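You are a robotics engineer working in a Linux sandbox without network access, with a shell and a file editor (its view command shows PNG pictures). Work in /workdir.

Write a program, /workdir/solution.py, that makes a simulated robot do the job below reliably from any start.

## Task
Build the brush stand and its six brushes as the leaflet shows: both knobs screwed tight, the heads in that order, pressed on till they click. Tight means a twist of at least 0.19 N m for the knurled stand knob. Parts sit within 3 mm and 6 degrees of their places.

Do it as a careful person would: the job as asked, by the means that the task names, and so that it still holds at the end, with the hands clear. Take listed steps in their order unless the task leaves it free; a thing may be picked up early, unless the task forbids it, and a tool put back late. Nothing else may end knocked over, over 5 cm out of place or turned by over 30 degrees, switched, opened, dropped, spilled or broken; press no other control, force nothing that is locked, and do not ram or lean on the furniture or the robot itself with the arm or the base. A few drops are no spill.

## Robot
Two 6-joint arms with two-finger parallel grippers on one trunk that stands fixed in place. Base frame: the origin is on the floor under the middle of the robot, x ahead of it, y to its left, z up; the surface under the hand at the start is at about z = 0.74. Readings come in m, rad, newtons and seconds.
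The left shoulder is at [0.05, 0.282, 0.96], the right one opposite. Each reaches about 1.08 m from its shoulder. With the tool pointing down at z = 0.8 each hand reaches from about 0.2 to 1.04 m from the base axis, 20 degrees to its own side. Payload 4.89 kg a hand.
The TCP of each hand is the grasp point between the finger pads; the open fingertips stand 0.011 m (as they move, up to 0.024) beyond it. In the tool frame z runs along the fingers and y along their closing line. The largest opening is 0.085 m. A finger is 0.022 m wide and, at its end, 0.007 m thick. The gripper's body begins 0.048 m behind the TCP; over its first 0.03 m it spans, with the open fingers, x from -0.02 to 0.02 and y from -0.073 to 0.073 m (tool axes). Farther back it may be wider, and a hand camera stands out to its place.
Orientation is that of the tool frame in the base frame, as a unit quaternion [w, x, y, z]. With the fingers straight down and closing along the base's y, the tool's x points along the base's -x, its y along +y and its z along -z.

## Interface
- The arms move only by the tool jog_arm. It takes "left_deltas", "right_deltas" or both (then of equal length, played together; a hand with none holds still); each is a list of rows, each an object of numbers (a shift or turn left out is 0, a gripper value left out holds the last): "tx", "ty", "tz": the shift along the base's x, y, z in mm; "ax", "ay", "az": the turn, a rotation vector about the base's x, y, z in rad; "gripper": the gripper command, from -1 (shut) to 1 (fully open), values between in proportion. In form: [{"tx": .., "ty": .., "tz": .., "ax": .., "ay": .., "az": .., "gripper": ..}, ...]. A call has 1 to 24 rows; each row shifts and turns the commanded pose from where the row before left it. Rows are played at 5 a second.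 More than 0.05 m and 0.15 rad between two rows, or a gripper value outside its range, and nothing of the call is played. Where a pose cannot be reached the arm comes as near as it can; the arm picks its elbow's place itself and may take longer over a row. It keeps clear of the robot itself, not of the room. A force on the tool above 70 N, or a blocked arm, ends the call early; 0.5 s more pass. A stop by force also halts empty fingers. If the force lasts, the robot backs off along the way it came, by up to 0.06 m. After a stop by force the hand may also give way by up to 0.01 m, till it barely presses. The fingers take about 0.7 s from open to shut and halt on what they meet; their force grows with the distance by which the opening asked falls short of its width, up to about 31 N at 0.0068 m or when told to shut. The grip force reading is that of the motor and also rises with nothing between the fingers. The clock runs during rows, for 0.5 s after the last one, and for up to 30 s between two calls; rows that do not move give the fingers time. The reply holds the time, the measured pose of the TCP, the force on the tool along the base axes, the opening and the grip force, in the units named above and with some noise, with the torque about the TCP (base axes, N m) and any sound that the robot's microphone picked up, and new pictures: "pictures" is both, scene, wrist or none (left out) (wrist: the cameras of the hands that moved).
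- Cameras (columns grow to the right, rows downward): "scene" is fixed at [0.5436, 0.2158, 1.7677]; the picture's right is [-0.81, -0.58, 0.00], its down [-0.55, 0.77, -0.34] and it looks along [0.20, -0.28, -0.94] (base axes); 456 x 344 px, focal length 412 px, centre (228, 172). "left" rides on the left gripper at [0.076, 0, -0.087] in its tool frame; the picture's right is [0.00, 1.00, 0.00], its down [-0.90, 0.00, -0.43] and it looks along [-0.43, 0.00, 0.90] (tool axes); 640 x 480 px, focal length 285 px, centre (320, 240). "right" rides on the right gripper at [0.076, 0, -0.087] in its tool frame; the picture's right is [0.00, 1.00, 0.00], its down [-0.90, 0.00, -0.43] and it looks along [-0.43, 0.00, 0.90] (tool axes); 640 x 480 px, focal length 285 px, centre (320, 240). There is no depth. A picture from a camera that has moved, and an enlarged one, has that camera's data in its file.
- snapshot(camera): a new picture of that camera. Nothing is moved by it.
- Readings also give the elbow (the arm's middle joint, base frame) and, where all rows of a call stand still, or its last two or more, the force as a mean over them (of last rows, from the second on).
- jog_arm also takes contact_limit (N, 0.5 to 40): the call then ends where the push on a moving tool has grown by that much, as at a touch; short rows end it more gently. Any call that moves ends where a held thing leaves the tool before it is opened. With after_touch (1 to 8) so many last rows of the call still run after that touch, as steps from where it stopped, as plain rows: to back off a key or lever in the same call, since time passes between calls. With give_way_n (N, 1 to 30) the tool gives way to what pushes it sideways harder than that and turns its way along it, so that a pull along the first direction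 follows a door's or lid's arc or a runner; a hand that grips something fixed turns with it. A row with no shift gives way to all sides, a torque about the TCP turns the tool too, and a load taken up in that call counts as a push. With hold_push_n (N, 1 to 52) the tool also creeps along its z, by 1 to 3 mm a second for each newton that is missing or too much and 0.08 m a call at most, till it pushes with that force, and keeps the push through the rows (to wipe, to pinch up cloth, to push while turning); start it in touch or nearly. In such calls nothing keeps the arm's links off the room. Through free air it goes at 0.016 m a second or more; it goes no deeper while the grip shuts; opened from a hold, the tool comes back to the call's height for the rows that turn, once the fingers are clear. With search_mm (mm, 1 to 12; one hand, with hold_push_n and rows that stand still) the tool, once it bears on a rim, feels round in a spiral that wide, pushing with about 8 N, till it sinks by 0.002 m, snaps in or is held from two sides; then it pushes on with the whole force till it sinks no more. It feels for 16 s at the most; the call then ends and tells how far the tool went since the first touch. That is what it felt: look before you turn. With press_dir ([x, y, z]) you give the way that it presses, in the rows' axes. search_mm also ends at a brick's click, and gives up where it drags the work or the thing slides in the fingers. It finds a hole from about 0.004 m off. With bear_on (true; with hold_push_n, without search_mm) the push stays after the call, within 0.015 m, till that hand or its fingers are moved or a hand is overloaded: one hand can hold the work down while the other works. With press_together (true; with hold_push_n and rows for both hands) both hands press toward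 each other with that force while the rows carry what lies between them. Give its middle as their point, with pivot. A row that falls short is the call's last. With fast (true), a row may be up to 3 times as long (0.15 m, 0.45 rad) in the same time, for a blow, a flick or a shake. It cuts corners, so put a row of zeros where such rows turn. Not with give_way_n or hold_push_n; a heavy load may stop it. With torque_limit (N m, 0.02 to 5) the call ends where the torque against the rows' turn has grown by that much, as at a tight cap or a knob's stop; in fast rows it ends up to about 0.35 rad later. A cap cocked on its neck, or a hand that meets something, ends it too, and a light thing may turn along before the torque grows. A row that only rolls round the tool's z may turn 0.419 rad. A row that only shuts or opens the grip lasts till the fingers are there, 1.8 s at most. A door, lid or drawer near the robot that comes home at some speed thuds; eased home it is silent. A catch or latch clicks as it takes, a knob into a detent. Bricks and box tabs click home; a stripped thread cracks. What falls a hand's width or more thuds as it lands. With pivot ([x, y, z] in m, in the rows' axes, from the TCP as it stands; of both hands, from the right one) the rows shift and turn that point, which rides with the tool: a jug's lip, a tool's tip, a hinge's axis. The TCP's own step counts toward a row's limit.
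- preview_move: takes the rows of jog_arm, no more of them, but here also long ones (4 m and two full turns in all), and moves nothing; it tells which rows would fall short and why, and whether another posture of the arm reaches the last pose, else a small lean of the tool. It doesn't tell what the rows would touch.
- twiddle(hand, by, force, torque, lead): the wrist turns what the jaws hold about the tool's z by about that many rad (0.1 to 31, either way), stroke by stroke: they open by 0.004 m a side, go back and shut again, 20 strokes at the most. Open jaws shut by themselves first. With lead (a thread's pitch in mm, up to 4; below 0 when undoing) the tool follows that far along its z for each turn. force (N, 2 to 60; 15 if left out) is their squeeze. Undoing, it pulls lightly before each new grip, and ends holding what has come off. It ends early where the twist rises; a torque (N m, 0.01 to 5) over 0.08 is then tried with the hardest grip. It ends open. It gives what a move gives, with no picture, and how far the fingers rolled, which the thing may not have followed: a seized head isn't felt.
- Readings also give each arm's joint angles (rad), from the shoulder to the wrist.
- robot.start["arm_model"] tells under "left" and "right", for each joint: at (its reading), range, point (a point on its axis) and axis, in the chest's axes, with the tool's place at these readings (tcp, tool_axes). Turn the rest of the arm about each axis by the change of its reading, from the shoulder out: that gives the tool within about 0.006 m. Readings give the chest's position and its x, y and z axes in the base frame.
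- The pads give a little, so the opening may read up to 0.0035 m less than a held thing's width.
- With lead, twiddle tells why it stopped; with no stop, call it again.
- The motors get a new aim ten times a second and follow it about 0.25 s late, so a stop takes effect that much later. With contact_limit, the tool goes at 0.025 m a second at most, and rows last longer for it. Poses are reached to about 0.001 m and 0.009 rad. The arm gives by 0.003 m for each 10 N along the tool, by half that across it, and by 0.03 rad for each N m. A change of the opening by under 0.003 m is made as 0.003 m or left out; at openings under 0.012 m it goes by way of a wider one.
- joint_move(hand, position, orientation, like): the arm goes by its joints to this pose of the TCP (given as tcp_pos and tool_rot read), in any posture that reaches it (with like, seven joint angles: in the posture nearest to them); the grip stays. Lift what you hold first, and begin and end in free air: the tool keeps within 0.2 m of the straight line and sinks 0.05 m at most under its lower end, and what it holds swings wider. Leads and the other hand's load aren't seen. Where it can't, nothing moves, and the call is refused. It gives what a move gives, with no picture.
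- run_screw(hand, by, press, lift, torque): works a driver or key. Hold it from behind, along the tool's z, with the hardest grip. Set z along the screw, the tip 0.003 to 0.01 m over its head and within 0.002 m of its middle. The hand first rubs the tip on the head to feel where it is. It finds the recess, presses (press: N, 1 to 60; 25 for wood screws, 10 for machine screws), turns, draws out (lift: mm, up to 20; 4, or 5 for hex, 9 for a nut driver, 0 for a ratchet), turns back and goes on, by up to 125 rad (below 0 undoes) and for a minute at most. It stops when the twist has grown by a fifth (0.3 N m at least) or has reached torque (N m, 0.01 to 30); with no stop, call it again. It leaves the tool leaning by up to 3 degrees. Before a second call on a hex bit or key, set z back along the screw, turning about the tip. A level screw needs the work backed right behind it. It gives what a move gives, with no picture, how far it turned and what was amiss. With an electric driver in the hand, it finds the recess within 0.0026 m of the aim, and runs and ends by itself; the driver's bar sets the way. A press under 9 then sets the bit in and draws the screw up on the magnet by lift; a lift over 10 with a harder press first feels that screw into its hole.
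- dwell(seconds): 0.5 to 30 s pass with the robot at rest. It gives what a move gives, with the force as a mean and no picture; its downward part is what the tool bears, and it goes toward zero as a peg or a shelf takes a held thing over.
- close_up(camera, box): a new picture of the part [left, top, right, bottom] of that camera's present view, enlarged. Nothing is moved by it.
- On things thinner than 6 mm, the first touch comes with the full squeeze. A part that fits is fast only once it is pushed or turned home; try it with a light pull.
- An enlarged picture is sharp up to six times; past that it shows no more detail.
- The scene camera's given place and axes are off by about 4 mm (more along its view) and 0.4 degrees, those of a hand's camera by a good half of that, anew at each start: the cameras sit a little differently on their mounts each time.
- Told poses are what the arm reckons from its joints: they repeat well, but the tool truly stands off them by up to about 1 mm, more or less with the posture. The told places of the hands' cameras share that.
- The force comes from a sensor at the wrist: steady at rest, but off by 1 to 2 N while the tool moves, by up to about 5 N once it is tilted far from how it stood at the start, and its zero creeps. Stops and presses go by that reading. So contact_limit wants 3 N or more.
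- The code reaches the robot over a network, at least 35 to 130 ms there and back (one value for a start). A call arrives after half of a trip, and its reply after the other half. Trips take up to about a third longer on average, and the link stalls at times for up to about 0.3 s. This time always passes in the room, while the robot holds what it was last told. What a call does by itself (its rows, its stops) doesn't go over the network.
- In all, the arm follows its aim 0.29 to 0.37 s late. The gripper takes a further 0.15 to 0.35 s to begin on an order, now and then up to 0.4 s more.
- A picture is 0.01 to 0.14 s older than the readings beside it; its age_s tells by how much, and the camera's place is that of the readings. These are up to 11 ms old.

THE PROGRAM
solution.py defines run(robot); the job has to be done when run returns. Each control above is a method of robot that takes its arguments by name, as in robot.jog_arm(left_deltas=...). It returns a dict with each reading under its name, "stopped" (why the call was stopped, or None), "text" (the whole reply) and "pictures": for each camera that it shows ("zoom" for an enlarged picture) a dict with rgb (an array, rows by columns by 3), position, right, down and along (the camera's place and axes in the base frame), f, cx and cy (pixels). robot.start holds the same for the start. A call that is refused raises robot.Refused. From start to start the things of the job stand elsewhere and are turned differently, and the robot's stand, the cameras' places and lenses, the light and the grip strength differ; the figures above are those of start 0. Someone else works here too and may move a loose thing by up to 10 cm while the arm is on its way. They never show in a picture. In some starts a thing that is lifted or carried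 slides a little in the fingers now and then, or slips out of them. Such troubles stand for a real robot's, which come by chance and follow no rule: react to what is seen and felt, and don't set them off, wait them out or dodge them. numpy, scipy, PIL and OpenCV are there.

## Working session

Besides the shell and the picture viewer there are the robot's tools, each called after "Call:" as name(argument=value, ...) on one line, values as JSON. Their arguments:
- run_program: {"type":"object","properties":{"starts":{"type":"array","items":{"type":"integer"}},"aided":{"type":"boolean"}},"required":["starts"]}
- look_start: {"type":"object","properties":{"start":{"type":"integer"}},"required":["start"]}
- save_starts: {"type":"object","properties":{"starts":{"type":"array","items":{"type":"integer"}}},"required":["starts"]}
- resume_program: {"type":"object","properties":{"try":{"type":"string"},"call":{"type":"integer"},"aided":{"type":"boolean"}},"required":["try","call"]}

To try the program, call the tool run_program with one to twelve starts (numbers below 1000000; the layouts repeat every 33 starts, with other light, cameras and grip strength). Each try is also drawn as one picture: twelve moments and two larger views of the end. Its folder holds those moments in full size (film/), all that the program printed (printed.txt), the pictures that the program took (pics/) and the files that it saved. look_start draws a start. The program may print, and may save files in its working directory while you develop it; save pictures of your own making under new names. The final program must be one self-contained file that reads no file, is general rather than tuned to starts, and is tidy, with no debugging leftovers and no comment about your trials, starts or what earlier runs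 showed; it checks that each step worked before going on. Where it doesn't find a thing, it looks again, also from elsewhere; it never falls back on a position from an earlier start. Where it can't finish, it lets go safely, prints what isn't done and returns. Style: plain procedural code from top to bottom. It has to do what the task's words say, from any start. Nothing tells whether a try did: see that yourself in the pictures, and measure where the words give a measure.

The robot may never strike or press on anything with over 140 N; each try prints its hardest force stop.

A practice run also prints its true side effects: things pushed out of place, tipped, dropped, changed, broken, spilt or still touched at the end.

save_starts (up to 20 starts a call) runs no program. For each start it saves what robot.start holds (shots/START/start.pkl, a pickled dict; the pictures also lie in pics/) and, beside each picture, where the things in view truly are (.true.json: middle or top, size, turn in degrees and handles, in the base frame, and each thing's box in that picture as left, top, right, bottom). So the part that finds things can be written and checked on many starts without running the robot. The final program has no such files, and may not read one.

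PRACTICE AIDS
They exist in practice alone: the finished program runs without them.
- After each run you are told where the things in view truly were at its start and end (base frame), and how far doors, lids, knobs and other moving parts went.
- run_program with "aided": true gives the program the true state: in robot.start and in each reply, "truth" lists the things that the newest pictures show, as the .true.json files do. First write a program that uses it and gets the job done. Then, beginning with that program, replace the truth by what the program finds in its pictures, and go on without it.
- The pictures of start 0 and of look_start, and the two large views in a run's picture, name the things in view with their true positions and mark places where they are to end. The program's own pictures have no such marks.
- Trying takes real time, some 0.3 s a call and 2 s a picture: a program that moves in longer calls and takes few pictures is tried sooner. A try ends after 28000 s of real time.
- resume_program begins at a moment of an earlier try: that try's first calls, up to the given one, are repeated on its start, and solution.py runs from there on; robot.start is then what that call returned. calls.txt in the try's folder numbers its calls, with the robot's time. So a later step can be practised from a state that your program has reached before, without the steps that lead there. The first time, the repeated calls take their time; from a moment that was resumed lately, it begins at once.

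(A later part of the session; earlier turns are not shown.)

```bash
cd /workdir; python3 tools/sum.py 040; grep -E "NONE|push" dev/mc1.txt; cut -d' ' -f1 dev/mc1.txt | sort | uniq -c
```

```text
040_start1 found8 
   #141 blusher head was not where it had been  p155@141...... p-155@197. rail0@222{slid-1.8}. knob-155@255[down knob]/274... knob155@335[down knob]/350...................
   #455 knob did not go in [down knob]/460...................[down knob]/573...................[down knob]/685...................[down knob]/800...................[down knob]/913...................[down knob]/1032.<notfast@1054>
   #1065 knob does not sit as it should /1065
   #1131 knob was not where it had been /1131
   #1193 Stopped. Not done: knob, hle, hle, hle, hle, hle, hl END 1893s
040_start33 found8  p155@113{side 0.1 -0.7 0.5 swing-0.2}. p-155@143{side 0.5 -0.3 0.2 swing-0.4}. rail0@171. knob-155@206. knob155@253[down knob]/268{slid-1.9}. h-110@316{side -0.2 0.1 0.8 swing1.0}. h-66@347{side -0.8 0.3 0.5 swing1.2}. h-22@379{side -0.4 0.4 0.7 swing0.3}. h22@408{side 0.3 0.7 0.1 swing0.1}. h66@437{side 0.2 -0.2 -0.9 swing0.4}. h110@467{side 1. -0. -0.6 swing-0.2}. powd110@498{side 0.1 0.5 0.7 swing0.6}. blus66@535{side -2.2 -0.5 0.8 swing2.4}. buff22@571{side 0.4 0.2 1.1 swing0.3}. high-22@608{side 0.4 0.5 1.1 swing-1.0}. blen-66@648{side -0.6 -0.4 0. swing1.0}. conc-110@685{side -0.9 0.2 3. swing-0.3}. END 1468s
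040_start36 found8  p155@82{side -0.8 -0.8 0.7 swing-0.0}. p-155@112{side 0.1 -0.4 0.4 swing-0.1}. rail0@140. knob-155@174. knob155@220{slid-2.}[down knob]/236. h-110@284{side -0.1 -0.2 1.3 swing0.6}. h-66@314{side -0.5 -0.1 0.6 swing0.7}. h-22@346{side -0.1 0.1 -0.5 swing-0.7}. h22@375
   #385 left h was stopped: stopped in row 3 (left h): held thing left t/385
   #414 hle was not where it had been 0.25[-7.9 -1.6  0.7]5.5 0.29[-5.  -1./414{side -0.1 -0.1 1.1 swing-0.4}. h66@445{side -0.2 0.2 0.7 swing0.5}. h110@476{side 0.7 -0.1 0.2 swing0.0}. powd110@506[down powd]/527{side 0.4 0.1 -0.6 swing0.5}. blus66@567[down blus]/582{side 0.8 0.5 0.2 swing-0.5}. buff22@620{side -0.6 -0.2 1.6 swing0.1}. high-22@659{side 1. 0.3 0.6 swing-0.6}. blen-66@698{side 0.1 -0.6 1.7 swing1.0}. conc-110@734
   #746 right h was stopped: stopped in row 23 (right h): held thing lef/748
   #763 concealer head was not where it had been /763[down conc]/784[down conc]/800[down conc]/815[down conc]/830{side -0.6 0.4 -0.4 swing0.6}.{side 0.4 0.1 -0.9 swing-0.1}. END 1870s
040_start41 found8 
   #93 knob seems to have moved 0.47[2.  2.8 0. ]0.2 p155@99{side 0.4 -0.1 0.4 swing-5.4}. p-155@127{side -2.4 -0.4 -0.2 swing1.9}.{side -0. -0.3 -0. swing0.3}...... rail0@196.{slid1.}. knob-155@238. knob155@285[down knob]/298
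   #312 left h does not hold knob 0.92[-0.1 -0.1  0. ]0.0/314
   #322 knob was not where it had been /322<short@339>
   #339 left h was stopped: stopped in row 6 (left h): held thing left t/339
   #349 knob was not where it had been /349. h-110@396{side -0.4 -0.3 0.4 swing0.5}. h-66@427{side -0.5 0.2 1. swing0.8}. h-22@460{side 0. 0.5 -1.2 swing0.3}. h22@490{side 1. 0.6 -0. swing-0.3}. h66@521{side 0.2 -0. -0.2 swing0.3}. h110@551{side 0.8 0.4 -0.6 swing-0.1}. powd110@582{side 0.8 0.5 0.6 swing1.0}. blus66@620{side 0.7 0.4 1. swing0.3}. buff22@657{side -0.2 -0.2 2.4 swing3.6}.{side 0.2 -0.5 -0.3 swing-0.2}. high-22@703{side -0.5 -0. 1.3 swing0.5}. blen-66@741{slid-12.1}{side -13.7 0.2 1.6 swing32.3}
   #763 blending head cannot be brought to its place as it is held [down blen]/768{side 0. -0.2 0.2 swing0.3}. conc-110@805[down conc]/821{side 0.9 0. 1.1 swing0.9}. END 1753s
040_start43 found8  p155@97{slid-15.5}{side 3.1 -0.2 -0.7 swing-6.4}. p-155@127{side 0.3 -0.7 -0.5 swing0.0}. rail0@156{slid-1.}. knob-155@196{slid-1.8}. knob155@243. h-110@291{side -1.3 0. 0.3 swing0.4}. h-66@321{side 0.1 0.2 0.9 swing0.3}. h-22@351{side 0.3 0.8 0.2 swing0.0}. h22@381{side 1.1 0.4 -0.2 swing-0.5}. h66@410{side 0.4 0.3 -0.4 swing-0.1}. h110@440{side 1.1 -0.4 0.7 swing-0.3}. powd110@469{side 1.5 0.4 0.3 swing0.3}. blus66@504{side 1.1 -0. 0.2 swing0.1}. buff22@542{side 1.5 0.1 0.9 swing0.4}. high-22@581[down high]/597{side -0.2 0.1 2. swing2.0}. blen-66@634[down blen]/650{side 0.7 -0.5 -0.1 swing0.6}. conc-110@686[down conc]/702{side -0.1 0.7 0.5 swing2.1}.{side -0.2 0.4 -0.8 swing3.2}. END 1624s
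040_start46 found8  p155@104{side 0.9 -0.9 -0.3 swing0.2}. p-155@135{side -0.5 -0.5 -0.2 swing0.1}. rail0@163. knob-155@198. knob155@246[down knob]/261{slid-2.1}. h-110@315{side 0. -0.4 -0.6 swing-0.0}. h-66@346{side -0.5 0.2 0.9 swing0.1}. h-22@379{side 0.6 1.1 0.1 swing-0.4}. h22@408{side -0.3 -0.3 2. swing-0.3}. h66@437{side -0.5 0.1 -0.2 swing-0.2}. h110@466
   #476 left h was stopped: stopped in row 3 (left h): held thing left t/476
   #494 hle was not where it had been 0.58[-0.2 -2.2  4. ]4.1 0.32[-5.   3./494{side -0.7 0.1 0.9 swing0.4}. powd110@523[down powd]/540{side -0.1 -0.2 1. swing1.7}.{side 0.2 -0.5 0.1 swing-0.3}. blus66@589[down blus]/609{side -0.7 -0.8 -0.5 swing1.1}. buff22@650<short@667>
   #667 right h was stopped: stopped in row 4 (right h): held thing left/667
   #853 no buffing head was found /853/1044/1252/1444/1640/1842/2033/2231
   #2425 Stopped. Not done: buffing head, highlighter head, blending head, conc END 3109s
040_start53 found8  p155@108{side 1.2 0.2 1.4 swing-9.2}. p-155@139{side 1.3 -0.7 -0.3 swing-0.2}. rail0@169. knob-155@203{slid-1.9}. knob155@251[down knob]/266. h-110@313{side -1.2 -0. 1.5 swing-0.1}. h-66@342{side -0.3 0. 0.7 swing0.6}. h-22@373{side 0.3 0.2 0.2 swing-0.3}. h22@403{side 0.6 0.1 -0.5 swing-0.6}. h66@434{side 0.2 0. 0.6 swing0.2}. h110@464{side 1.1 0.8 -0.2 swing0.1}. powd110@494{side 1.8 0.6 -1.2 swing0.0}. blus66@532{side 0.4 -0.3 1.2 swing0.1}. buff22@571{side -0.4 -0.2 1.1 swing0.5}. high-22@609{side 0.5 0.2 1.6 swing-0.1}. blen-66@649{side -0.5 -0. -1.6 swing3.0}. conc-110@688{side -0.5 -0. 1.5 swing0.9}. END 1507s
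040_start59 found8  p155@108{side 0.2 0. 0.6 swing-5.3}. p-155@136{side 0.5 -0.5 -1. swing0.2}. rail0@164. knob-155@200. knob155@248[down knob]/264. h-110@312{side 0. -0.3 -0.4 swing0.3}. h-66@343{side -0.6 0. -0.1 swing0.2}. h-22@374{slid-3.3}{side -4.2 -0.3 2.9 swing1.6}. h22@402{side -0.2 -0.1 -0.4 swing-0.3}. h66@433{side -0.5 0.4 -0.6 swing-0.3}. h110@462{side 0.4 0.9 0.3 swing-0.3}. powd110@493{side 0.7 0.3 0.5 swing0.5}. blus66@533
   #543 left h was stopped: stopped in row 3 (left h): held thing left t/543
   #564 blusher head was not where it had been /564<thud@581><short@581>
   #581 left h was stopped: stopped in row 5 (left h): held thing left t/581
   #609 blusher head was not where it had been /609[down blus]/625{side 1.4 0.4 -0.5 swing-1.2}. buff22@664{side 2.4 -0.3 -1. swing-0.5}. high-22@704[down high]/719{side 2.5 -0. -0.5 swing0.2}. blen-66@755{side 2.1 -0.4 -0.7 swing1.2}. conc-110@790{side 1.5 -0. 0. swing1.4}. END 1656s
NONE conc built 67 [-26. 116.   8.] [-0.  1.  0.] gap-0 15s
NONE buff  97 [ 75. -20.  -8.] [-0.14  0.98  0.15] gap-0 5s
push blen  -73 [154. 333. -30.] [0.18 0.98 0.01] gap0 6s
NONE post  11 [ 61. -87. -12.] [-0.24  0.97  0.  ] gap1 1s
push blus built 93 [164. 220. -26.] [-0.25 -0.96  0.14] gap0 5s
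push conc  -17 [ 20. 212. -12.] [0.68 0.73 0.  ] gap6 26s
push hand  -23 [ 75. 183. -13.] [0.4  0.92 0.  ] gap7 4s
NONE buff built -64 [34. 46. 12.] [-0.06 -0.99  0.15] gap-0 12s
NONE conc  -94 [152. -17. -30.] [-0.29 -0.96  0.  ] gap-0 3s
push knob  -29 [55. 86. -7.] [-0.63 -0.78  0.  ] gap-0 7s
NONE hand  -7 [ 136. -163.  -13.] [-0.02 -1.    0.  ] gap6 1s
NONE blus built 2 [64. 21. -8.] [ 0.55 -0.83  0.14] gap1 15s
NONE knob  0 [ 67. 277. -11.] [0. 0. 1.] gap-0 7s
NONE knob  14 [69. 31. -7.] [ 0.68 -0.73  0.  ] gap-0 2s
push post  -22 [ 43. 393. -30.] [ 1.   -0.09  0.  ] gap11 1s
push knob  -24 [164. 168. -29.] [ 0.  0. -1.] gap3 10s
NONE knob  -68 [-50. 277. -11.] [0. 0. 1.] gap-0 8s
NONE blen built 8 [ 69.  98. -12.] [0.19 0.98 0.01] gap0 14s
NONE hand  0 [ 69.   7. -13.] [ 0.26 -0.97  0.  ] gap-0 3s
push blen  1 [ 13. 349. -12.] [0.79 0.62 0.01] gap1 10s
push blen  -95 [ 149. -185.  -30.] [-0.02  1.    0.01] gap0 3s
NONE post  37 [  1. 339. -12.] [1.   0.06 0.  ] gap2 2s
push conc  -82 [ 31. 203. -12.] [0.74 0.67 0.  ] gap5 30s
NONE high built -32 [ 94. 291. -10.] [0.82 0.57 0.07] gap-0 4s
     14 NONE
    277 fit
     10 push
    199 shift
```

```bash
cd /workdir && wc -l src/*.py && ls dev tools && cat tools/build.sh && cat dev/x_force.py
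```

```text
  176 src/1_geo.py
  289 src/2_see.py
  257 src/3_move.py
  247 src/4_find.py
  191 src/5_plan.py
  306 src/6_handle.py
  190 src/7_build.py
 1656 total
dev:
held.pk
hooks.py
mc.py
mc1.pk
mc1.txt
parts024.pk
solution_030.py
solution_040.py
src_034
t_survey.py
x_force.py
x_relax.py
x_reseat.py
x_tight.py

tools:
build.sh
ev.py
heads.py
last.sh
lib0.py
lib1.py
mont.py
off.py
sub.py
sum.py
tab.py
truth.py
vis.py
#!/bin/bash
# build.sh [dev|final]   |  build.sh resume RUN CALL
cd /workdir
case "${1:-dev}" in
 final) cat src/[0-9]_*.py > solution.py;;
 dev) cat src/[0-9]_*.py dev/hooks.py $2 > solution.py;;
 resume) cat src/[0-9]_*.py dev/hooks.py $4 > solution.py; python3 - "$2" "$3" <<'P'
import sys,pickle,base64
f=open(f'/workdir/runs/{sys.argv[1]}/events.pk','rb')
while True:
    e=pickle.load(f)
    if e[0]=='state' and e[1]==int(sys.argv[2]): break
s=open('/workdir/solution.py').read().replace('#RESUME','RESUME = %r'%base64.b64encode(pickle.dumps(e[1:])))
open('/workdir/solution.py','w').write(s); print('resume at',e[1],e[3],e[4])
P
;;
esac
python3 -m pyflakes solution.py 2>/dev/null | head; python3 -c "import ast;ast.parse(open('/workdir/solution.py').read())"

_take = take
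def take(part, way):
    _take(part, way); way["sure"] = False
```

```bash
cd /workdir && cat src/1_geo.py src/2_see.py
```

```text
"""Builds the make-up brush stand: posts, rail, knobs, handles, heads.

Lengths are in mm. Places are given in the stand's frame, whose origin is the middle of the marble base's top;
each hand measures that frame with its own camera. A pose is a 4 x 4 matrix. A part's z runs from the end that
goes down to the end that goes up, and its origin is the middle of the lower end.
"""
import functools
import itertools

import cv2
import numpy as np
from scipy.spatial.transform import Rotation

X, Y, Z = np.eye(3)
SIDE = {"left": 1, "right": -1}

# The kit.
HEADS = ["powder head", "blusher head", "buffing head", "highlighter head", "blending head", "concealer head"]
POST_HOLES = [155.0, -155.0]
HANDLE_HOLES = [110.0, 66.0, 22.0, -22.0, -66.0, -110.0]
HOLE_FLOOR, RAIL_SEAT, RAIL_TOP, STUD_TOP, HEAD_SEAT, SPIGOT_TOP = -10.0, 45.0, 53.0, 63.0, 85.0, 95.0
TIGHT, THREAD_PITCH = 0.27, 1.25

# For each kind: the height of its lower end where it meets what takes it, and the height below which it is in.
FITS = {"post": (0, -6), "rail": (STUD_TOP, RAIL_SEAT + 3.5), "knob": (STUD_TOP, STUD_TOP - 1.5), "handle": (RAIL_TOP, -5)}
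FITS |= {kind: (SPIGOT_TOP, SPIGOT_TOP - 3.5) for kind in HEADS}

# Ways to hold a part for fitting it: the tool's tilts from the part's axis, best first, and the heights on that axis
# at which the fingers cross it. Heads that flare are held by the straight end of the ferrule.
GRIPS = {"post": ((45, 55, 35, 65), (37, 42)), "rail": ((40, 25, 10), (4,)), "knob": ((0,), (18,)),
         "handle": ((45, 55, 65, 35), (87,))}
GRIPS |= {kind: ((82, 72, 62, 55), (2, -1) if kind in HEADS[:4] else (7, 3, 11, -1)) for kind in HEADS}

# The work place: heights, and boxes as (middle x, middle y, half x, half y, corner radius, top).
TABLE, MAT = -38.0, -20.0
MAT_BOX = (-30, 0, 171, 370, 0, MAT)
BASE_BOX = (0, 0, 37.5, 175, 0, 0)
RAIL_BOX = (0, 0, 18, 170, 0, RAIL_TOP)
FIXTURES = [MAT_BOX, BASE_BOX, (70, -280, 18, 51, 0, -7), (9, 250, 77, 14, 0, 12), (9, 310, 77, 14, 0, 12),
            (105, 88, 30, 6, 0, -10), (105, -88, 30, 6, 0, -10)]
FIXTURES += [(-123, y, 0, 0, 4.5, -9) for y in np.linspace(-172.5, 172.5, 6)]
RACKED = [("rail", (105, 0, -10))] + [("post", (70, y, MAT)) for y in (-252, -308)]
RACKED += [("handle", (x, y, MAT)) for x in (-50, 10, 70) for y in (250, 310)]
WORK_AREA = (-10, 0, 260, 540, 0, TABLE)
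LEAFLET_FOOT, LEAFLET_HALF_WIDTH = 180, 270

# Colours beside the marble's white: hue, its tolerance, least and most saturation, least and most brightness.
COLOURS = {
    "gold": (42, 13, 0.48, 1.1, 0.15, 9), "brown": (20, 10, 0.3, 0.7, 0.06, 0.6), "pink": (340, 13, 0.3, 0.65, 0.2, 9),
    "purple": (268, 22, 0.3, 1.1, 0.08, 9), "teal": (175, 22, 0.3, 1.1, 0.08, 9), "black": (0, 999, -1, 0.28, -1, 0.36),
    "white": (0, 999, -1, 0.18, 0.36, 9), "rose": (0, 19, 0.12, 0.36, 0.25, 9), "copper": (11, 13, 0.26, 0.66, 0.2, 9),
    "steel": (0, 999, -1, 0.16, 0.2, 9), "walnut": (21, 13, 0.12, 0.8, 0.1, 0.78), "marble": (0, 999, -1, 0.4, 0.42, 9),
}
LYING_SPREAD = [6, 6, 10, 0.14, 0.14, 0.15]
BRISTLES = ("brown", "pink", "black", "white", "purple", "teal")

# The robot: the camera on the tool, and the arm's base, links and wrist.
CAMERA_PLACE = np.array([76.0, 0.0, -87.0])
CAMERA_AXES = np.array([[0, -0.9025, -0.4307], [1, 0, 0], [0, -0.4307, 0.9025]])
ARM_BASE, UPPER_ARM, FOREARM, ARM_OFFSET, WRIST, TOOL = (60, 420, 960), 425, 392, 134, 100, 242
MOST_ROLL, PARKED = 2.95, (560, 470, 1010)

# Views for the left hand, mirrored for the right, as (x, y, heading, tilt).
CALIBRATION_VIEWS = [(0, 70, 0, -15), (0, 100, 70, 10), (0, 110, 20, 35), (0, 0, 0, 30), (0, -110, -15, 35),
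                     (0, -40, -60, 25), (0, 40, -90, 0), (0, 60, -140, 0)]
SURVEY_VIEWS = [(40, 90, -80, 10), (-130, 110, 0, -10), (-110, 330, 0, 0), (120, 280, 0, 5), (30, 400, 80, 0)]


def unit(vector):
    return vector / np.linalg.norm(vector, axis=-1, keepdims=True)


def pose_of(place=(0, 0, 0), axes=np.eye(3)):
    pose = np.eye(4)
    pose[:3, :3], pose[:3, 3] = axes, place
    return pose


def turn(axis, degrees):
    return Rotation.from_rotvec(np.radians(degrees) * np.asarray(axis, float)).as_matrix()


def motion(six):
    return pose_of(six[:3], Rotation.from_rotvec(six[3:6]).as_matrix())


def inverse(pose):
    return pose_of(-pose[:3, :3].T @ pose[:3, 3], pose[:3, :3].T)


def moved(pose, points):
    return np.asarray(points, float) @ pose[:3, :3].T + pose[:3, 3]


def shifted(pose, shift):
    return pose_of(pose[:3, 3] + shift, pose[:3, :3])


def leaning(heading, lean):
    """Axes whose z leans from straight up toward the heading and whose y stays level."""
    return turn(Z, heading) @ turn(Y, lean)


def pointing(heading, tilt):
    """Tool axes whose z tilts from straight down toward the heading, with the camera behind."""
    return leaning(heading, 180 - tilt)


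def round_body(*profile):
    angles = np.linspace(0, 2 * np.pi, 48, endpoint=False)
    return np.array([(r * np.cos(a), r * np.sin(a), z) for z, r in profile for a in angles])


def box_body(half_x, half_y, *heights):
    return np.array(list(itertools.product((-half_x, half_x), (-half_y, half_y), heights)), float)


def shape_of(colours, pieces, holes, height, width):
    """A shape: the colours it is known by, its convex pieces with their colours, its holes with the side they face,
    the height of its first colour's middle, and the width at which it is held."""
    corners = np.vstack([points for _, points in pieces or holes])
    return {"colours": colours, "pieces": pieces, "holes": holes, "middle": height, "width": width, "corners": corners,
            "size": np.ptp(corners, axis=0).max()}


def head_shape(colour, flare, *bristles):
    pieces = [("gold", round_body((0, 7.9), (13, 7.9))), ("gold", round_body((13, 7.9), (28, flare))),
              (colour, round_body((28, flare), *bristles))]
    return shape_of(["gold", colour], pieces, [(-1, round_body((0, 4.45)))], 14, 15.8)


def row_of_holes(for_handles, for_posts):
    return [(1, for_handles + y * Y) for y in HANDLE_HOLES] + [(1, for_posts + y * Y) for y in POST_HOLES]


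SHAPES = {
    "powder head": head_shape("brown", 11.2, (46, 17), (53, 17.6), (58, 16.4), (63, 13), (67, 7.5), (69, 2)),
    "blusher head": head_shape("pink", 9.8, (42, 14), (50, 14.5), (56, 11.8), (60, 8), (63, 2)),
    "buffing head": head_shape("black", 10.8, (48, 15.2), (50, 12)),
    "highlighter head": head_shape("white", 8.4, (36, 10.6), (43, 11.2), (50, 10.4), (58, 7), (66, 1.5)),
    "blending head": head_shape("purple", 6, (35, 7.6), (41, 8.2), (46, 7), (51, 3.5), (53, 1)),
    "concealer head": head_shape("teal", 5.5, (34, 6.4), (39, 6.1), (42, 4.5), (45, 1)),
    "knob": shape_of(["gold"], [("gold", round_body((0, 11.9), (1, 12.75), (17, 12.75), (18, 11.9)))], [], 9, 25.5),
    "handle": shape_of(["rose"], [("rose", round_body((0, 3.5), (1.3, 4.8), (36, 7), (95.3, 7), (96, 6.4))),
                                  ("steel", round_body((96, 4.4), (104, 4.4), (105, 3.5)))], [], 55, 13.5),
    "post": shape_of(["copper"], [("copper", np.vstack([box_body(8, 7.6, 0, 54.8), box_body(7.6, 8, 0, 54.8)])),
                                  ("steel", round_body((55, 3.9), (72, 3.9), (73, 2.9)))], [], 28, 16),
    "stud": shape_of(["steel"], [("steel", round_body((0, 3.9), (9, 3.9), (10, 2.9)))], [], 5, 7.8),
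    "rail": shape_of(["walnut"], [("walnut", box_body(18, 170, 0, 8))],
                     row_of_holes(round_body((8, 7.5)), round_body((8, 4.5))), 4, 36),
    "base": shape_of(["marble"], [], row_of_holes(round_body((0, 5.85)), box_body(8.5, 8.5, 0)), 0, 75),
}


def middle(kind, pose):
    return moved(pose, SHAPES[kind]["middle"] * Z)


def resting(kind, spot, axes):
    """The pose of a part that has its middle at the spot."""
    return pose_of(spot - SHAPES[kind]["middle"] * axes[:, 2], axes)


def fingertip(opening):
    """How far the fingertips stand beyond the TCP."""
    return np.sqrt(57.5 ** 2 - (opening / 2 - 5.5) ** 2) - 33


def gripper_boxes(opening):
    """The hand as boxes (low corner, high corner) in tool axes."""
    tip, pad = fingertip(opening), opening / 2
    finger = np.array([[(-11, pad, tip - 6), (11, pad + 6.5, tip)], [(-11, pad, tip - 38), (11, pad + 13, tip - 6)],
                       [(-14, pad + 6, tip - 60), (14, pad + 33, tip - 38)], [(-20, pad / 2, -97), (20, 66 + pad / 4, tip - 60)]])
    body = [[(-20, -40, -97), (20, 40, -48)], [(-38, -38, -160), (38, 38, -97)], [(-55, -25, -122), (-30, 25, -80)],
            [(63, -25, -117), (95, 25, -82)], [(-42, -42, -285), (42, 42, -160)]]
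    return np.vstack([finger, np.sort(finger * (1, -1, 1), axis=1), body])


# ---------------------------------------------------------------- Seeing

def colour_map(picture, colour):
    """How well each pixel has the colour, from 0 to 1."""
    if colour not in picture["maps"]:
        hue, saturation, value = cv2.split(picture["hsv"])
        usual, tolerance, pale, rich, dark, bright = COLOURS[colour]
        if colour == "gold":
            # Its reflections are as pale as the wooden racks, but yellower.
            pale = pale - 0.045 * np.clip(hue - 36, 0, 4)
        margins = [(tolerance - abs((hue - usual + 180) % 360 - 180)) / 6, (saturation - pale) / 0.08,
                   (rich - saturation) / 0.08, (value - dark) / 0.08, (bright - value) / 0.12]
        match = np.clip(0.5 + np.min(margins, axis=0), 0, 1)
        if colour == "white":
            # White bristles differ from the table by their dark streaks.
            streaks = cv2.morphologyEx(value, cv2.MORPH_BLACKHAT, np.ones((7, 7))) > 0.04 * value + 0.008
            streaked = np.clip(5 * cv2.GaussianBlur(streaks.astype(np.float32), (0, 0), 3) - 0.5, 0, 1)
            match = cv2.morphologyEx(match * streaked, cv2.MORPH_CLOSE, np.ones((15, 15)))
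        picture["maps"][colour] = match
    return picture["maps"][colour]


def sample(image, pixels):
    grid = (pixels - 0.5).astype(np.float32).reshape(-1, pixels.shape[-2], 2)
    values = cv2.remap(image, grid, None, cv2.INTER_LINEAR, borderMode=cv2.BORDER_REPLICATE)
    return values.reshape(pixels.shape[:-1] + image.shape[2:])


def project(picture, points):
    """Pixels of points given in the camera's axes."""
    return picture["centre"] + picture["f"] * points[..., :2] / np.maximum(points[..., 2:], 1)


def in_view(picture, points):
    """Which of the points, in the camera's axes, are in the picture and not behind a hand."""
    pixels = project(picture, points)
    seen = (points[:, 2] > 20) & np.all((pixels > 3) & (pixels < np.array(picture["rgb"].shape[1::-1]) - 3), axis=1)
    for camera_on_tool, boxes in picture["screens"]:
        rays = points[seen] @ camera_on_tool[:3, :3].T + 1e-9
        ends = np.sort((boxes[:, :, None] - camera_on_tool[:3, 3]) / rays, axis=1)
        enter, leave = ends[:, 0].max(axis=2), ends[:, 1].min(axis=2)
        seen[seen] = ~np.any((enter < leave) & (enter > 0) & (enter < 0.97), axis=0)
    return seen


def uncovered(picture, kind, pose, points):
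    """Which of a part's points are neither in a hole nor behind a fixture that rises above its ground."""
    places, eye, upright = moved(pose, points), picture["camera"][:3, 3], bool(pose[2, 2] > 0.9)
    covers = np.array(FIXTURES + [RAIL_BOX] * (kind == "handle" and upright))
    walls = covers[covers[:, 5] > ground(middle(kind, pose))]
    share = (walls[:, 5] - places[:, 2:]) / (eye[2] - places[:, 2:])
    passing = places[:, None, :2] + share[..., None] * (eye - places)[:, None, :2]
    hidden = np.any(np.all(abs(passing - walls[:, :2]) < walls[:, 2:4], axis=2) & (places[:, 2:] < walls[:, 5] - 3), axis=1)
    if kind in ("post", "handle") and upright:
        hidden |= np.any((distances(places, covers) <= 0) & (places[:, 2:] < covers[:, 5] + 2), axis=1)
    return ~hidden


def hull_samples(picture, placing, corners):
    """Points round a convex body's outline, their outward directions in the picture, and the outline's sides."""
    pixels = project(picture, moved(placing, corners))
    ring = cv2.convexHull(pixels.astype(np.float32), returnPoints=False)[:, 0]
    ring = np.append(ring, ring[0])
    sides = np.diff(pixels[ring], axis=0) + 1e-9
    outward = unit(sides[:, ::-1] * (1, -1))
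    walked = np.append(0, np.cumsum(np.linalg.norm(sides, axis=1)))
    count = int(np.clip(walked[-1] * np.linalg.norm(placing[:3, 3]) / picture["f"] / 1.2, 16, 200))
    stops = (np.arange(count) + 0.5) * walked[-1] / count
    points = np.column_stack([np.interp(stops, walked, corners[ring, k]) for k in range(3)])
    return points, outward[np.searchsorted(walked, stops) - 1], (outward, np.sum(outward * pixels[ring[:-1]], axis=1))


def outline(picture, kind, placing):
    """The edges that a part so placed before the camera shows, as (colour, points, directions away from it)."""
    shape, eye = SHAPES[kind], inverse(placing)[:3, 3]
    hulls = [hull_samples(picture, placing, corners) for _, corners in shape["pieces"]]
    colours = [colour for colour, _ in shape["pieces"]]
    remote = [max(corners[:, 2].min() - eye[2], eye[2] - corners[:, 2].max()) for _, corners in shape["pieces"]]
    edges = {}
    for i, (points, outward, _) in enumerate(hulls):
        beyond = project(picture, moved(placing, points)) + outward
        keep = np.ones(len(points), bool)
        for j, (_, _, (sides, limits)) in enumerate(hulls):
            covered = np.all(beyond @ sides.T < limits, axis=1)
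            if j != i and (remote[j] < remote[i] or colours[j] == colours[i]):
                keep &= ~covered
            elif j != i:
                edges.setdefault(colours[j], []).append((points[covered], -outward[covered]))
        edges.setdefault(colours[i], []).append((points[keep], outward[keep]))
    for side, corners in shape["holes"]:
        if side * unit(eye - corners[0])[2] > 0.12:
            points, outward, _ = hull_samples(picture, placing, corners)
            edges.setdefault(shape["colours"][0], []).append((points, -outward))
    shown = []
    for colour, lots in edges.items():
        points, outward = map(np.vstack, zip(*lots))
        seen = in_view(picture, moved(placing, points))
        if kind == "handle" and picture["holding"]:
            seen &= points[:, 2] < 60
        elif kind != "base" and not picture["holding"]:
            seen &= uncovered(picture, kind, picture["camera"] @ placing, points)
        if seen.sum() > 5:
            shown.append((colour, points[seen], outward[seen]))
    return shown


def edge_offsets(picture, colour, pixels, outward, reach):
    """Per edge point: how many pixels outward the colour's true edge lies, and how plain it is."""
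    offsets = np.arange(-16, 17) * max(reach / 11, 0.5)
    along = outward[:, ::-1] * (1, -1)
    grid = pixels[:, None] + offsets[:, None] * outward[:, None]
    match = sample(colour_map(picture, colour), grid)
    shade = np.mean([sample(picture["rgb"], grid + k * along[:, None]) for k in (-1.5, 0, 1.5)], axis=0)
    sums = np.cumsum(match, axis=1)
    step = (2 * sums[:, 4:-4] - match[:, 4:-4] - sums[:, 8:] - sums[:, :-8] + match[:, :-8]) / 4
    change = np.linalg.norm(shade[:, 5:-3] - shade[:, 3:-5], axis=2)
    strength = change * (0.1 + np.maximum(step, 0)) * np.exp(-0.5 * (offsets[4:-4] / max(reach * 0.7, 2)) ** 2) + 1e-6
    near = abs(np.arange(25) - strength.argmax(axis=1)[:, None]) <= 2
    weight = near * strength ** 3
    best = strength.max(axis=1)
    return weight @ offsets[4:-4] / weight.sum(axis=1), best / (best + 0.03)


def fit_edges(kind, pictures, placing, spread, reach, x):
    """Finds the numbers x, expected within their spread of zero, for which placing(x, picture) lays the part's edges
    on those in the pictures. Edges are sought within reach mm at first, then ever nearer; all may be a little swollen."""
    x, prior = np.append(x, 0), 1 / np.square([*spread, 0.1])
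    for span in np.geomspace(reach, 0.4, 9):
        normal, right = np.diag(prior), -x * prior
        for picture in pictures:
            now = placing(x, picture)
            nudged = [placing(x + step, picture) for step in 1e-4 * np.eye(len(x))[:-1]]
            for colour, points, outward in outline(picture, kind, now):
                pixels = project(picture, moved(now, points))
                scale = picture["f"] / np.linalg.norm(moved(now, points), axis=1).mean()
                offset, plain = edge_offsets(picture, colour, pixels + x[-1] * scale * outward, outward, span * scale)
                slopes = [np.sum((project(picture, moved(n, points)) - pixels) * outward, axis=1) / 1e-4 for n in nudged]
                slopes = np.array(slopes + [np.full(len(points), scale)])
                noise = max(0.4 * span * scale, 0.6) + scale * (0.8 if colour in BRISTLES else 0.1)
                weight = plain ** 2 / (noise ** 2 + offset ** 2)
                normal += (slopes * weight) @ slopes.T
                right += (slopes * weight) @ offset
        x = x + np.linalg.solve(normal, right)
    return x


def contrast(picture, kind, pose, shifts=np.zeros((1, 2)), depth=1.5):
    """How plainly the part's colours end at its outline, from 0 to 1, for each shift in the picture."""
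    placing = inverse(picture["camera"]) @ pose
    step = depth * scale_at(picture, middle(kind, pose))
    scores = {}
    for colour, points, outward in outline(picture, kind, placing):
        pixels, match = project(picture, moved(placing, points)) + shifts[:, None], colour_map(picture, colour)
        scores[colour] = np.mean(sample(match, pixels - step * outward) * (1 - sample(match, pixels + step * outward)), axis=1)
    needed = SHAPES[kind]["colours"]
    return np.prod([scores.get(colour, np.zeros(len(shifts))) for colour in needed], axis=0) ** (1 / len(needed))


def best_match(picture, kind, poses, span):
    """Of the poses, each shifted across the view by up to span mm: the best contrast, that pose's number, the shift."""
    steps = np.linspace(-span, span, 13)
    shifts, axes = np.array(list(itertools.product(steps, steps))), picture["camera"][:3, :3]
    best = -1, None, None
    for number, pose in enumerate(poses):
        distance = max((middle(kind, pose) - picture["camera"][:3, 3]) @ axes[:, 2], 20)
        scores = contrast(picture, kind, pose, shifts * picture["f"] / distance, max(span / 5, 1.5))
        if scores.max() > best[0]:
            best = scores.max(), number, axes[:, :2] @ shifts[scores.argmax()]
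    return best


def refine(kind, pose, pictures, spread, pivot=None, span=9):
    """The pose fitted to the pictures, and how plainly the part shows there. The spread says how far it may have
    shifted along and turned about the pivot's axes; it is sought within span mm."""
    pivot = pose_of(middle(kind, pose)) if pivot is None else pivot
    axes = pivot[:3, :3]

    def changed(x):
        return pivot @ motion(x) @ inverse(pivot) @ pose

    freest = 3 + np.argmax(spread[3:])
    turns = [np.eye(6)[freest] * share * spread[freest] for share in (0, -0.7, 0.7, -1.4, 1.4, -2.1, 2.1)]
    normal, right, best = np.diag(1 / np.square(spread[:3])), np.zeros(3), (-1, None)
    for picture in pictures:
        score, number, shift = best_match(picture, kind, map(changed, turns), span)
        ray = unit(middle(kind, pose) + shift - picture["camera"][:3, 3]) @ axes
        across = (np.eye(3) - np.outer(ray, ray)) * (3 * score) ** 4
        normal, right, best = normal + across, right + across @ (shift @ axes), max(best, (score, number))
    x = turns[best[1]] + np.append(np.linalg.solve(normal, right), np.zeros(3))
    x = fit_edges(kind, pictures, lambda x, picture: inverse(picture["camera"]) @ changed(x), spread, span / 3, x)
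    return changed(x), np.mean([contrast(picture, kind, changed(x))[0] for picture in pictures])


def hole_on_top(picture, pose):
    """Evidence that a knob's hole is at the end which its pose calls the top: above zero for, below zero against."""
    facing = unit(picture["camera"][:3, 3] - middle("knob", pose)) @ pose[:3, 2]
    rings = [moved(inverse(picture["camera"]) @ pose, round_body((18 * (facing > 0), radius))) for radius in (2.5, 7)]
    inner, outer = (sample(picture["rgb"], project(picture, ring)) for ring in rings)
    difference = np.percentile(np.linalg.norm(inner - outer, axis=1) / np.linalg.norm(outer + 0.01, axis=1), 60)
    return np.clip(difference - 0.1, -0.1, 0.1) * np.sign(facing) * max(abs(facing) - 0.25, 0)


def steel_end(picture, kind, pose):
    """How plainly the steel end of a post or a handle stands out from what is behind it."""
    placing, step = inverse(picture["camera"]) @ pose, scale_at(picture, middle(kind, pose))
    for colour, points, outward in outline(picture, kind, placing):
        if colour == "steel":
            pixels = project(picture, moved(placing, points))
            across = np.array([sample(picture["rgb"], pixels + depth * step * outward) for depth in (-2, -1, 0, 1, 2)])
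            return np.percentile(np.linalg.norm(np.ptp(across, axis=0), axis=1), 35)
    return 0


def end_for_end(kind, pose):
    return pose @ pose_of(SHAPES[kind]["pieces"][0][1][:, 2].max() * Z, turn(Y, 180))


def by_steel_end(kind, pose, score, pictures):
    """A lying post's or handle's pose with the steel end where it shows, and its score in the light of that."""
    if kind not in ("post", "handle") or pose[2, 2] > 0.9:
        return pose, score
    fits = [(pose, score), refine(kind, end_for_end(kind, pose), pictures, LYING_SPREAD, span=6)]
    shows = [np.mean([steel_end(picture, kind, pose) for picture in pictures]) for pose, _ in fits]
    pose, score = fits[np.argmax(shows)]
    return pose, score * min(max(shows) / 0.18, 1.3)


def scale_at(picture, spot):
    """Pixels to the mm at a spot."""
    return picture["f"] / np.linalg.norm(spot - picture["camera"][:3, 3])


def above_ground(picture, ray, height):
    """The place on a ray from the camera that is so high above the ground."""
    eye, level = picture["camera"][:3, 3], MAT
    for _ in range(2):
        place = eye + ray * (level + height - eye[2]) / min(ray[2], -0.01)
        level = ground(place)
    return place


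def patches(picture, colour):
    """The places of a colour's patches in the work area: the thickest spots of gold, or the middles of others."""
    blur = scale_at(picture, picture["camera"][:3, 3] * (1, 1, 0))
    mask = (cv2.GaussianBlur(colour_map(picture, colour), (0, 0), blur) > 0.5).astype(np.uint8)
    thickness, places = cv2.distanceTransform(mask, cv2.DIST_L2, 5), []
    _, labels, _, middles = cv2.connectedComponentsWithStats(mask)
    while 1.5 < thickness.max() < 999:
        _, radius, _, pixel = cv2.minMaxLoc(thickness)
        label = labels[pixel[::-1]]
        where = pixel if colour == "gold" else middles[label]
        place = above_ground(picture, picture["camera"][:3, :3] @ [*(where - picture["centre"]) / picture["f"], 1], 9)
        scale = scale_at(picture, place)
        cv2.circle(thickness, pixel, int(max(radius + 6 * scale, 15 * scale, 4)), 0, -1)
        if colour != "gold":
            thickness[labels == label] = 0
        if radius > 2.6 * scale and distances(place[None], np.array([WORK_AREA]))[0, 0] <= 0:
            places.append(place)
    return places


def attitudes(kind):
    """The ways a part may rest: the height of its middle, and its axes for each heading."""
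    if kind == "rail":
        return [(8, [turn(Z, heading) for heading in range(0, 180, 3)])]
    upright = [turn(Z, heading) for heading in range(0, 90, 15 if kind == "post" else 90)]
    lying = [leaning(heading, 83 if kind in HEADS else 90) for heading in range(0, 180 if kind == "knob" else 360, 10)]
    return [(SHAPES[kind]["width"] / 2 + (kind in HEADS), lying), (SHAPES[kind]["middle"], upright)]


def recognise(picture, kind, place):
    """The part of that kind which best explains the patch at a place, with how plainly and wholly it shows."""
    shape, eye = SHAPES[kind], picture["camera"][:3, 3]
    part, span = {"kind": kind, "score": 0}, max(9, shape["size"] / 8)
    if colour_map(picture, shape["colours"][-1]).sum() < 60 * scale_at(picture, place) ** 2:
        return part
    for height, choices in attitudes(kind):
        spot = above_ground(picture, place - eye, height)
        score, number, shift = best_match(picture, kind, [resting(kind, spot, axes) for axes in choices], span)
        if score > 0.25:
            pose = resting(kind, above_ground(picture, spot + shift - eye, height), choices[number])
            pose, score = refine(kind, pose, [picture], [5, 5, 0.4, 0.03, 0.03, 0.06], span=span)
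            pose, score = by_steel_end(kind, pose, score, [picture])
            score *= in_view(picture, moved(inverse(picture["camera"]) @ pose, shape["corners"])).mean()
            if score > part["score"]:
                part.update(pose=pose, score=score)
    return part
```

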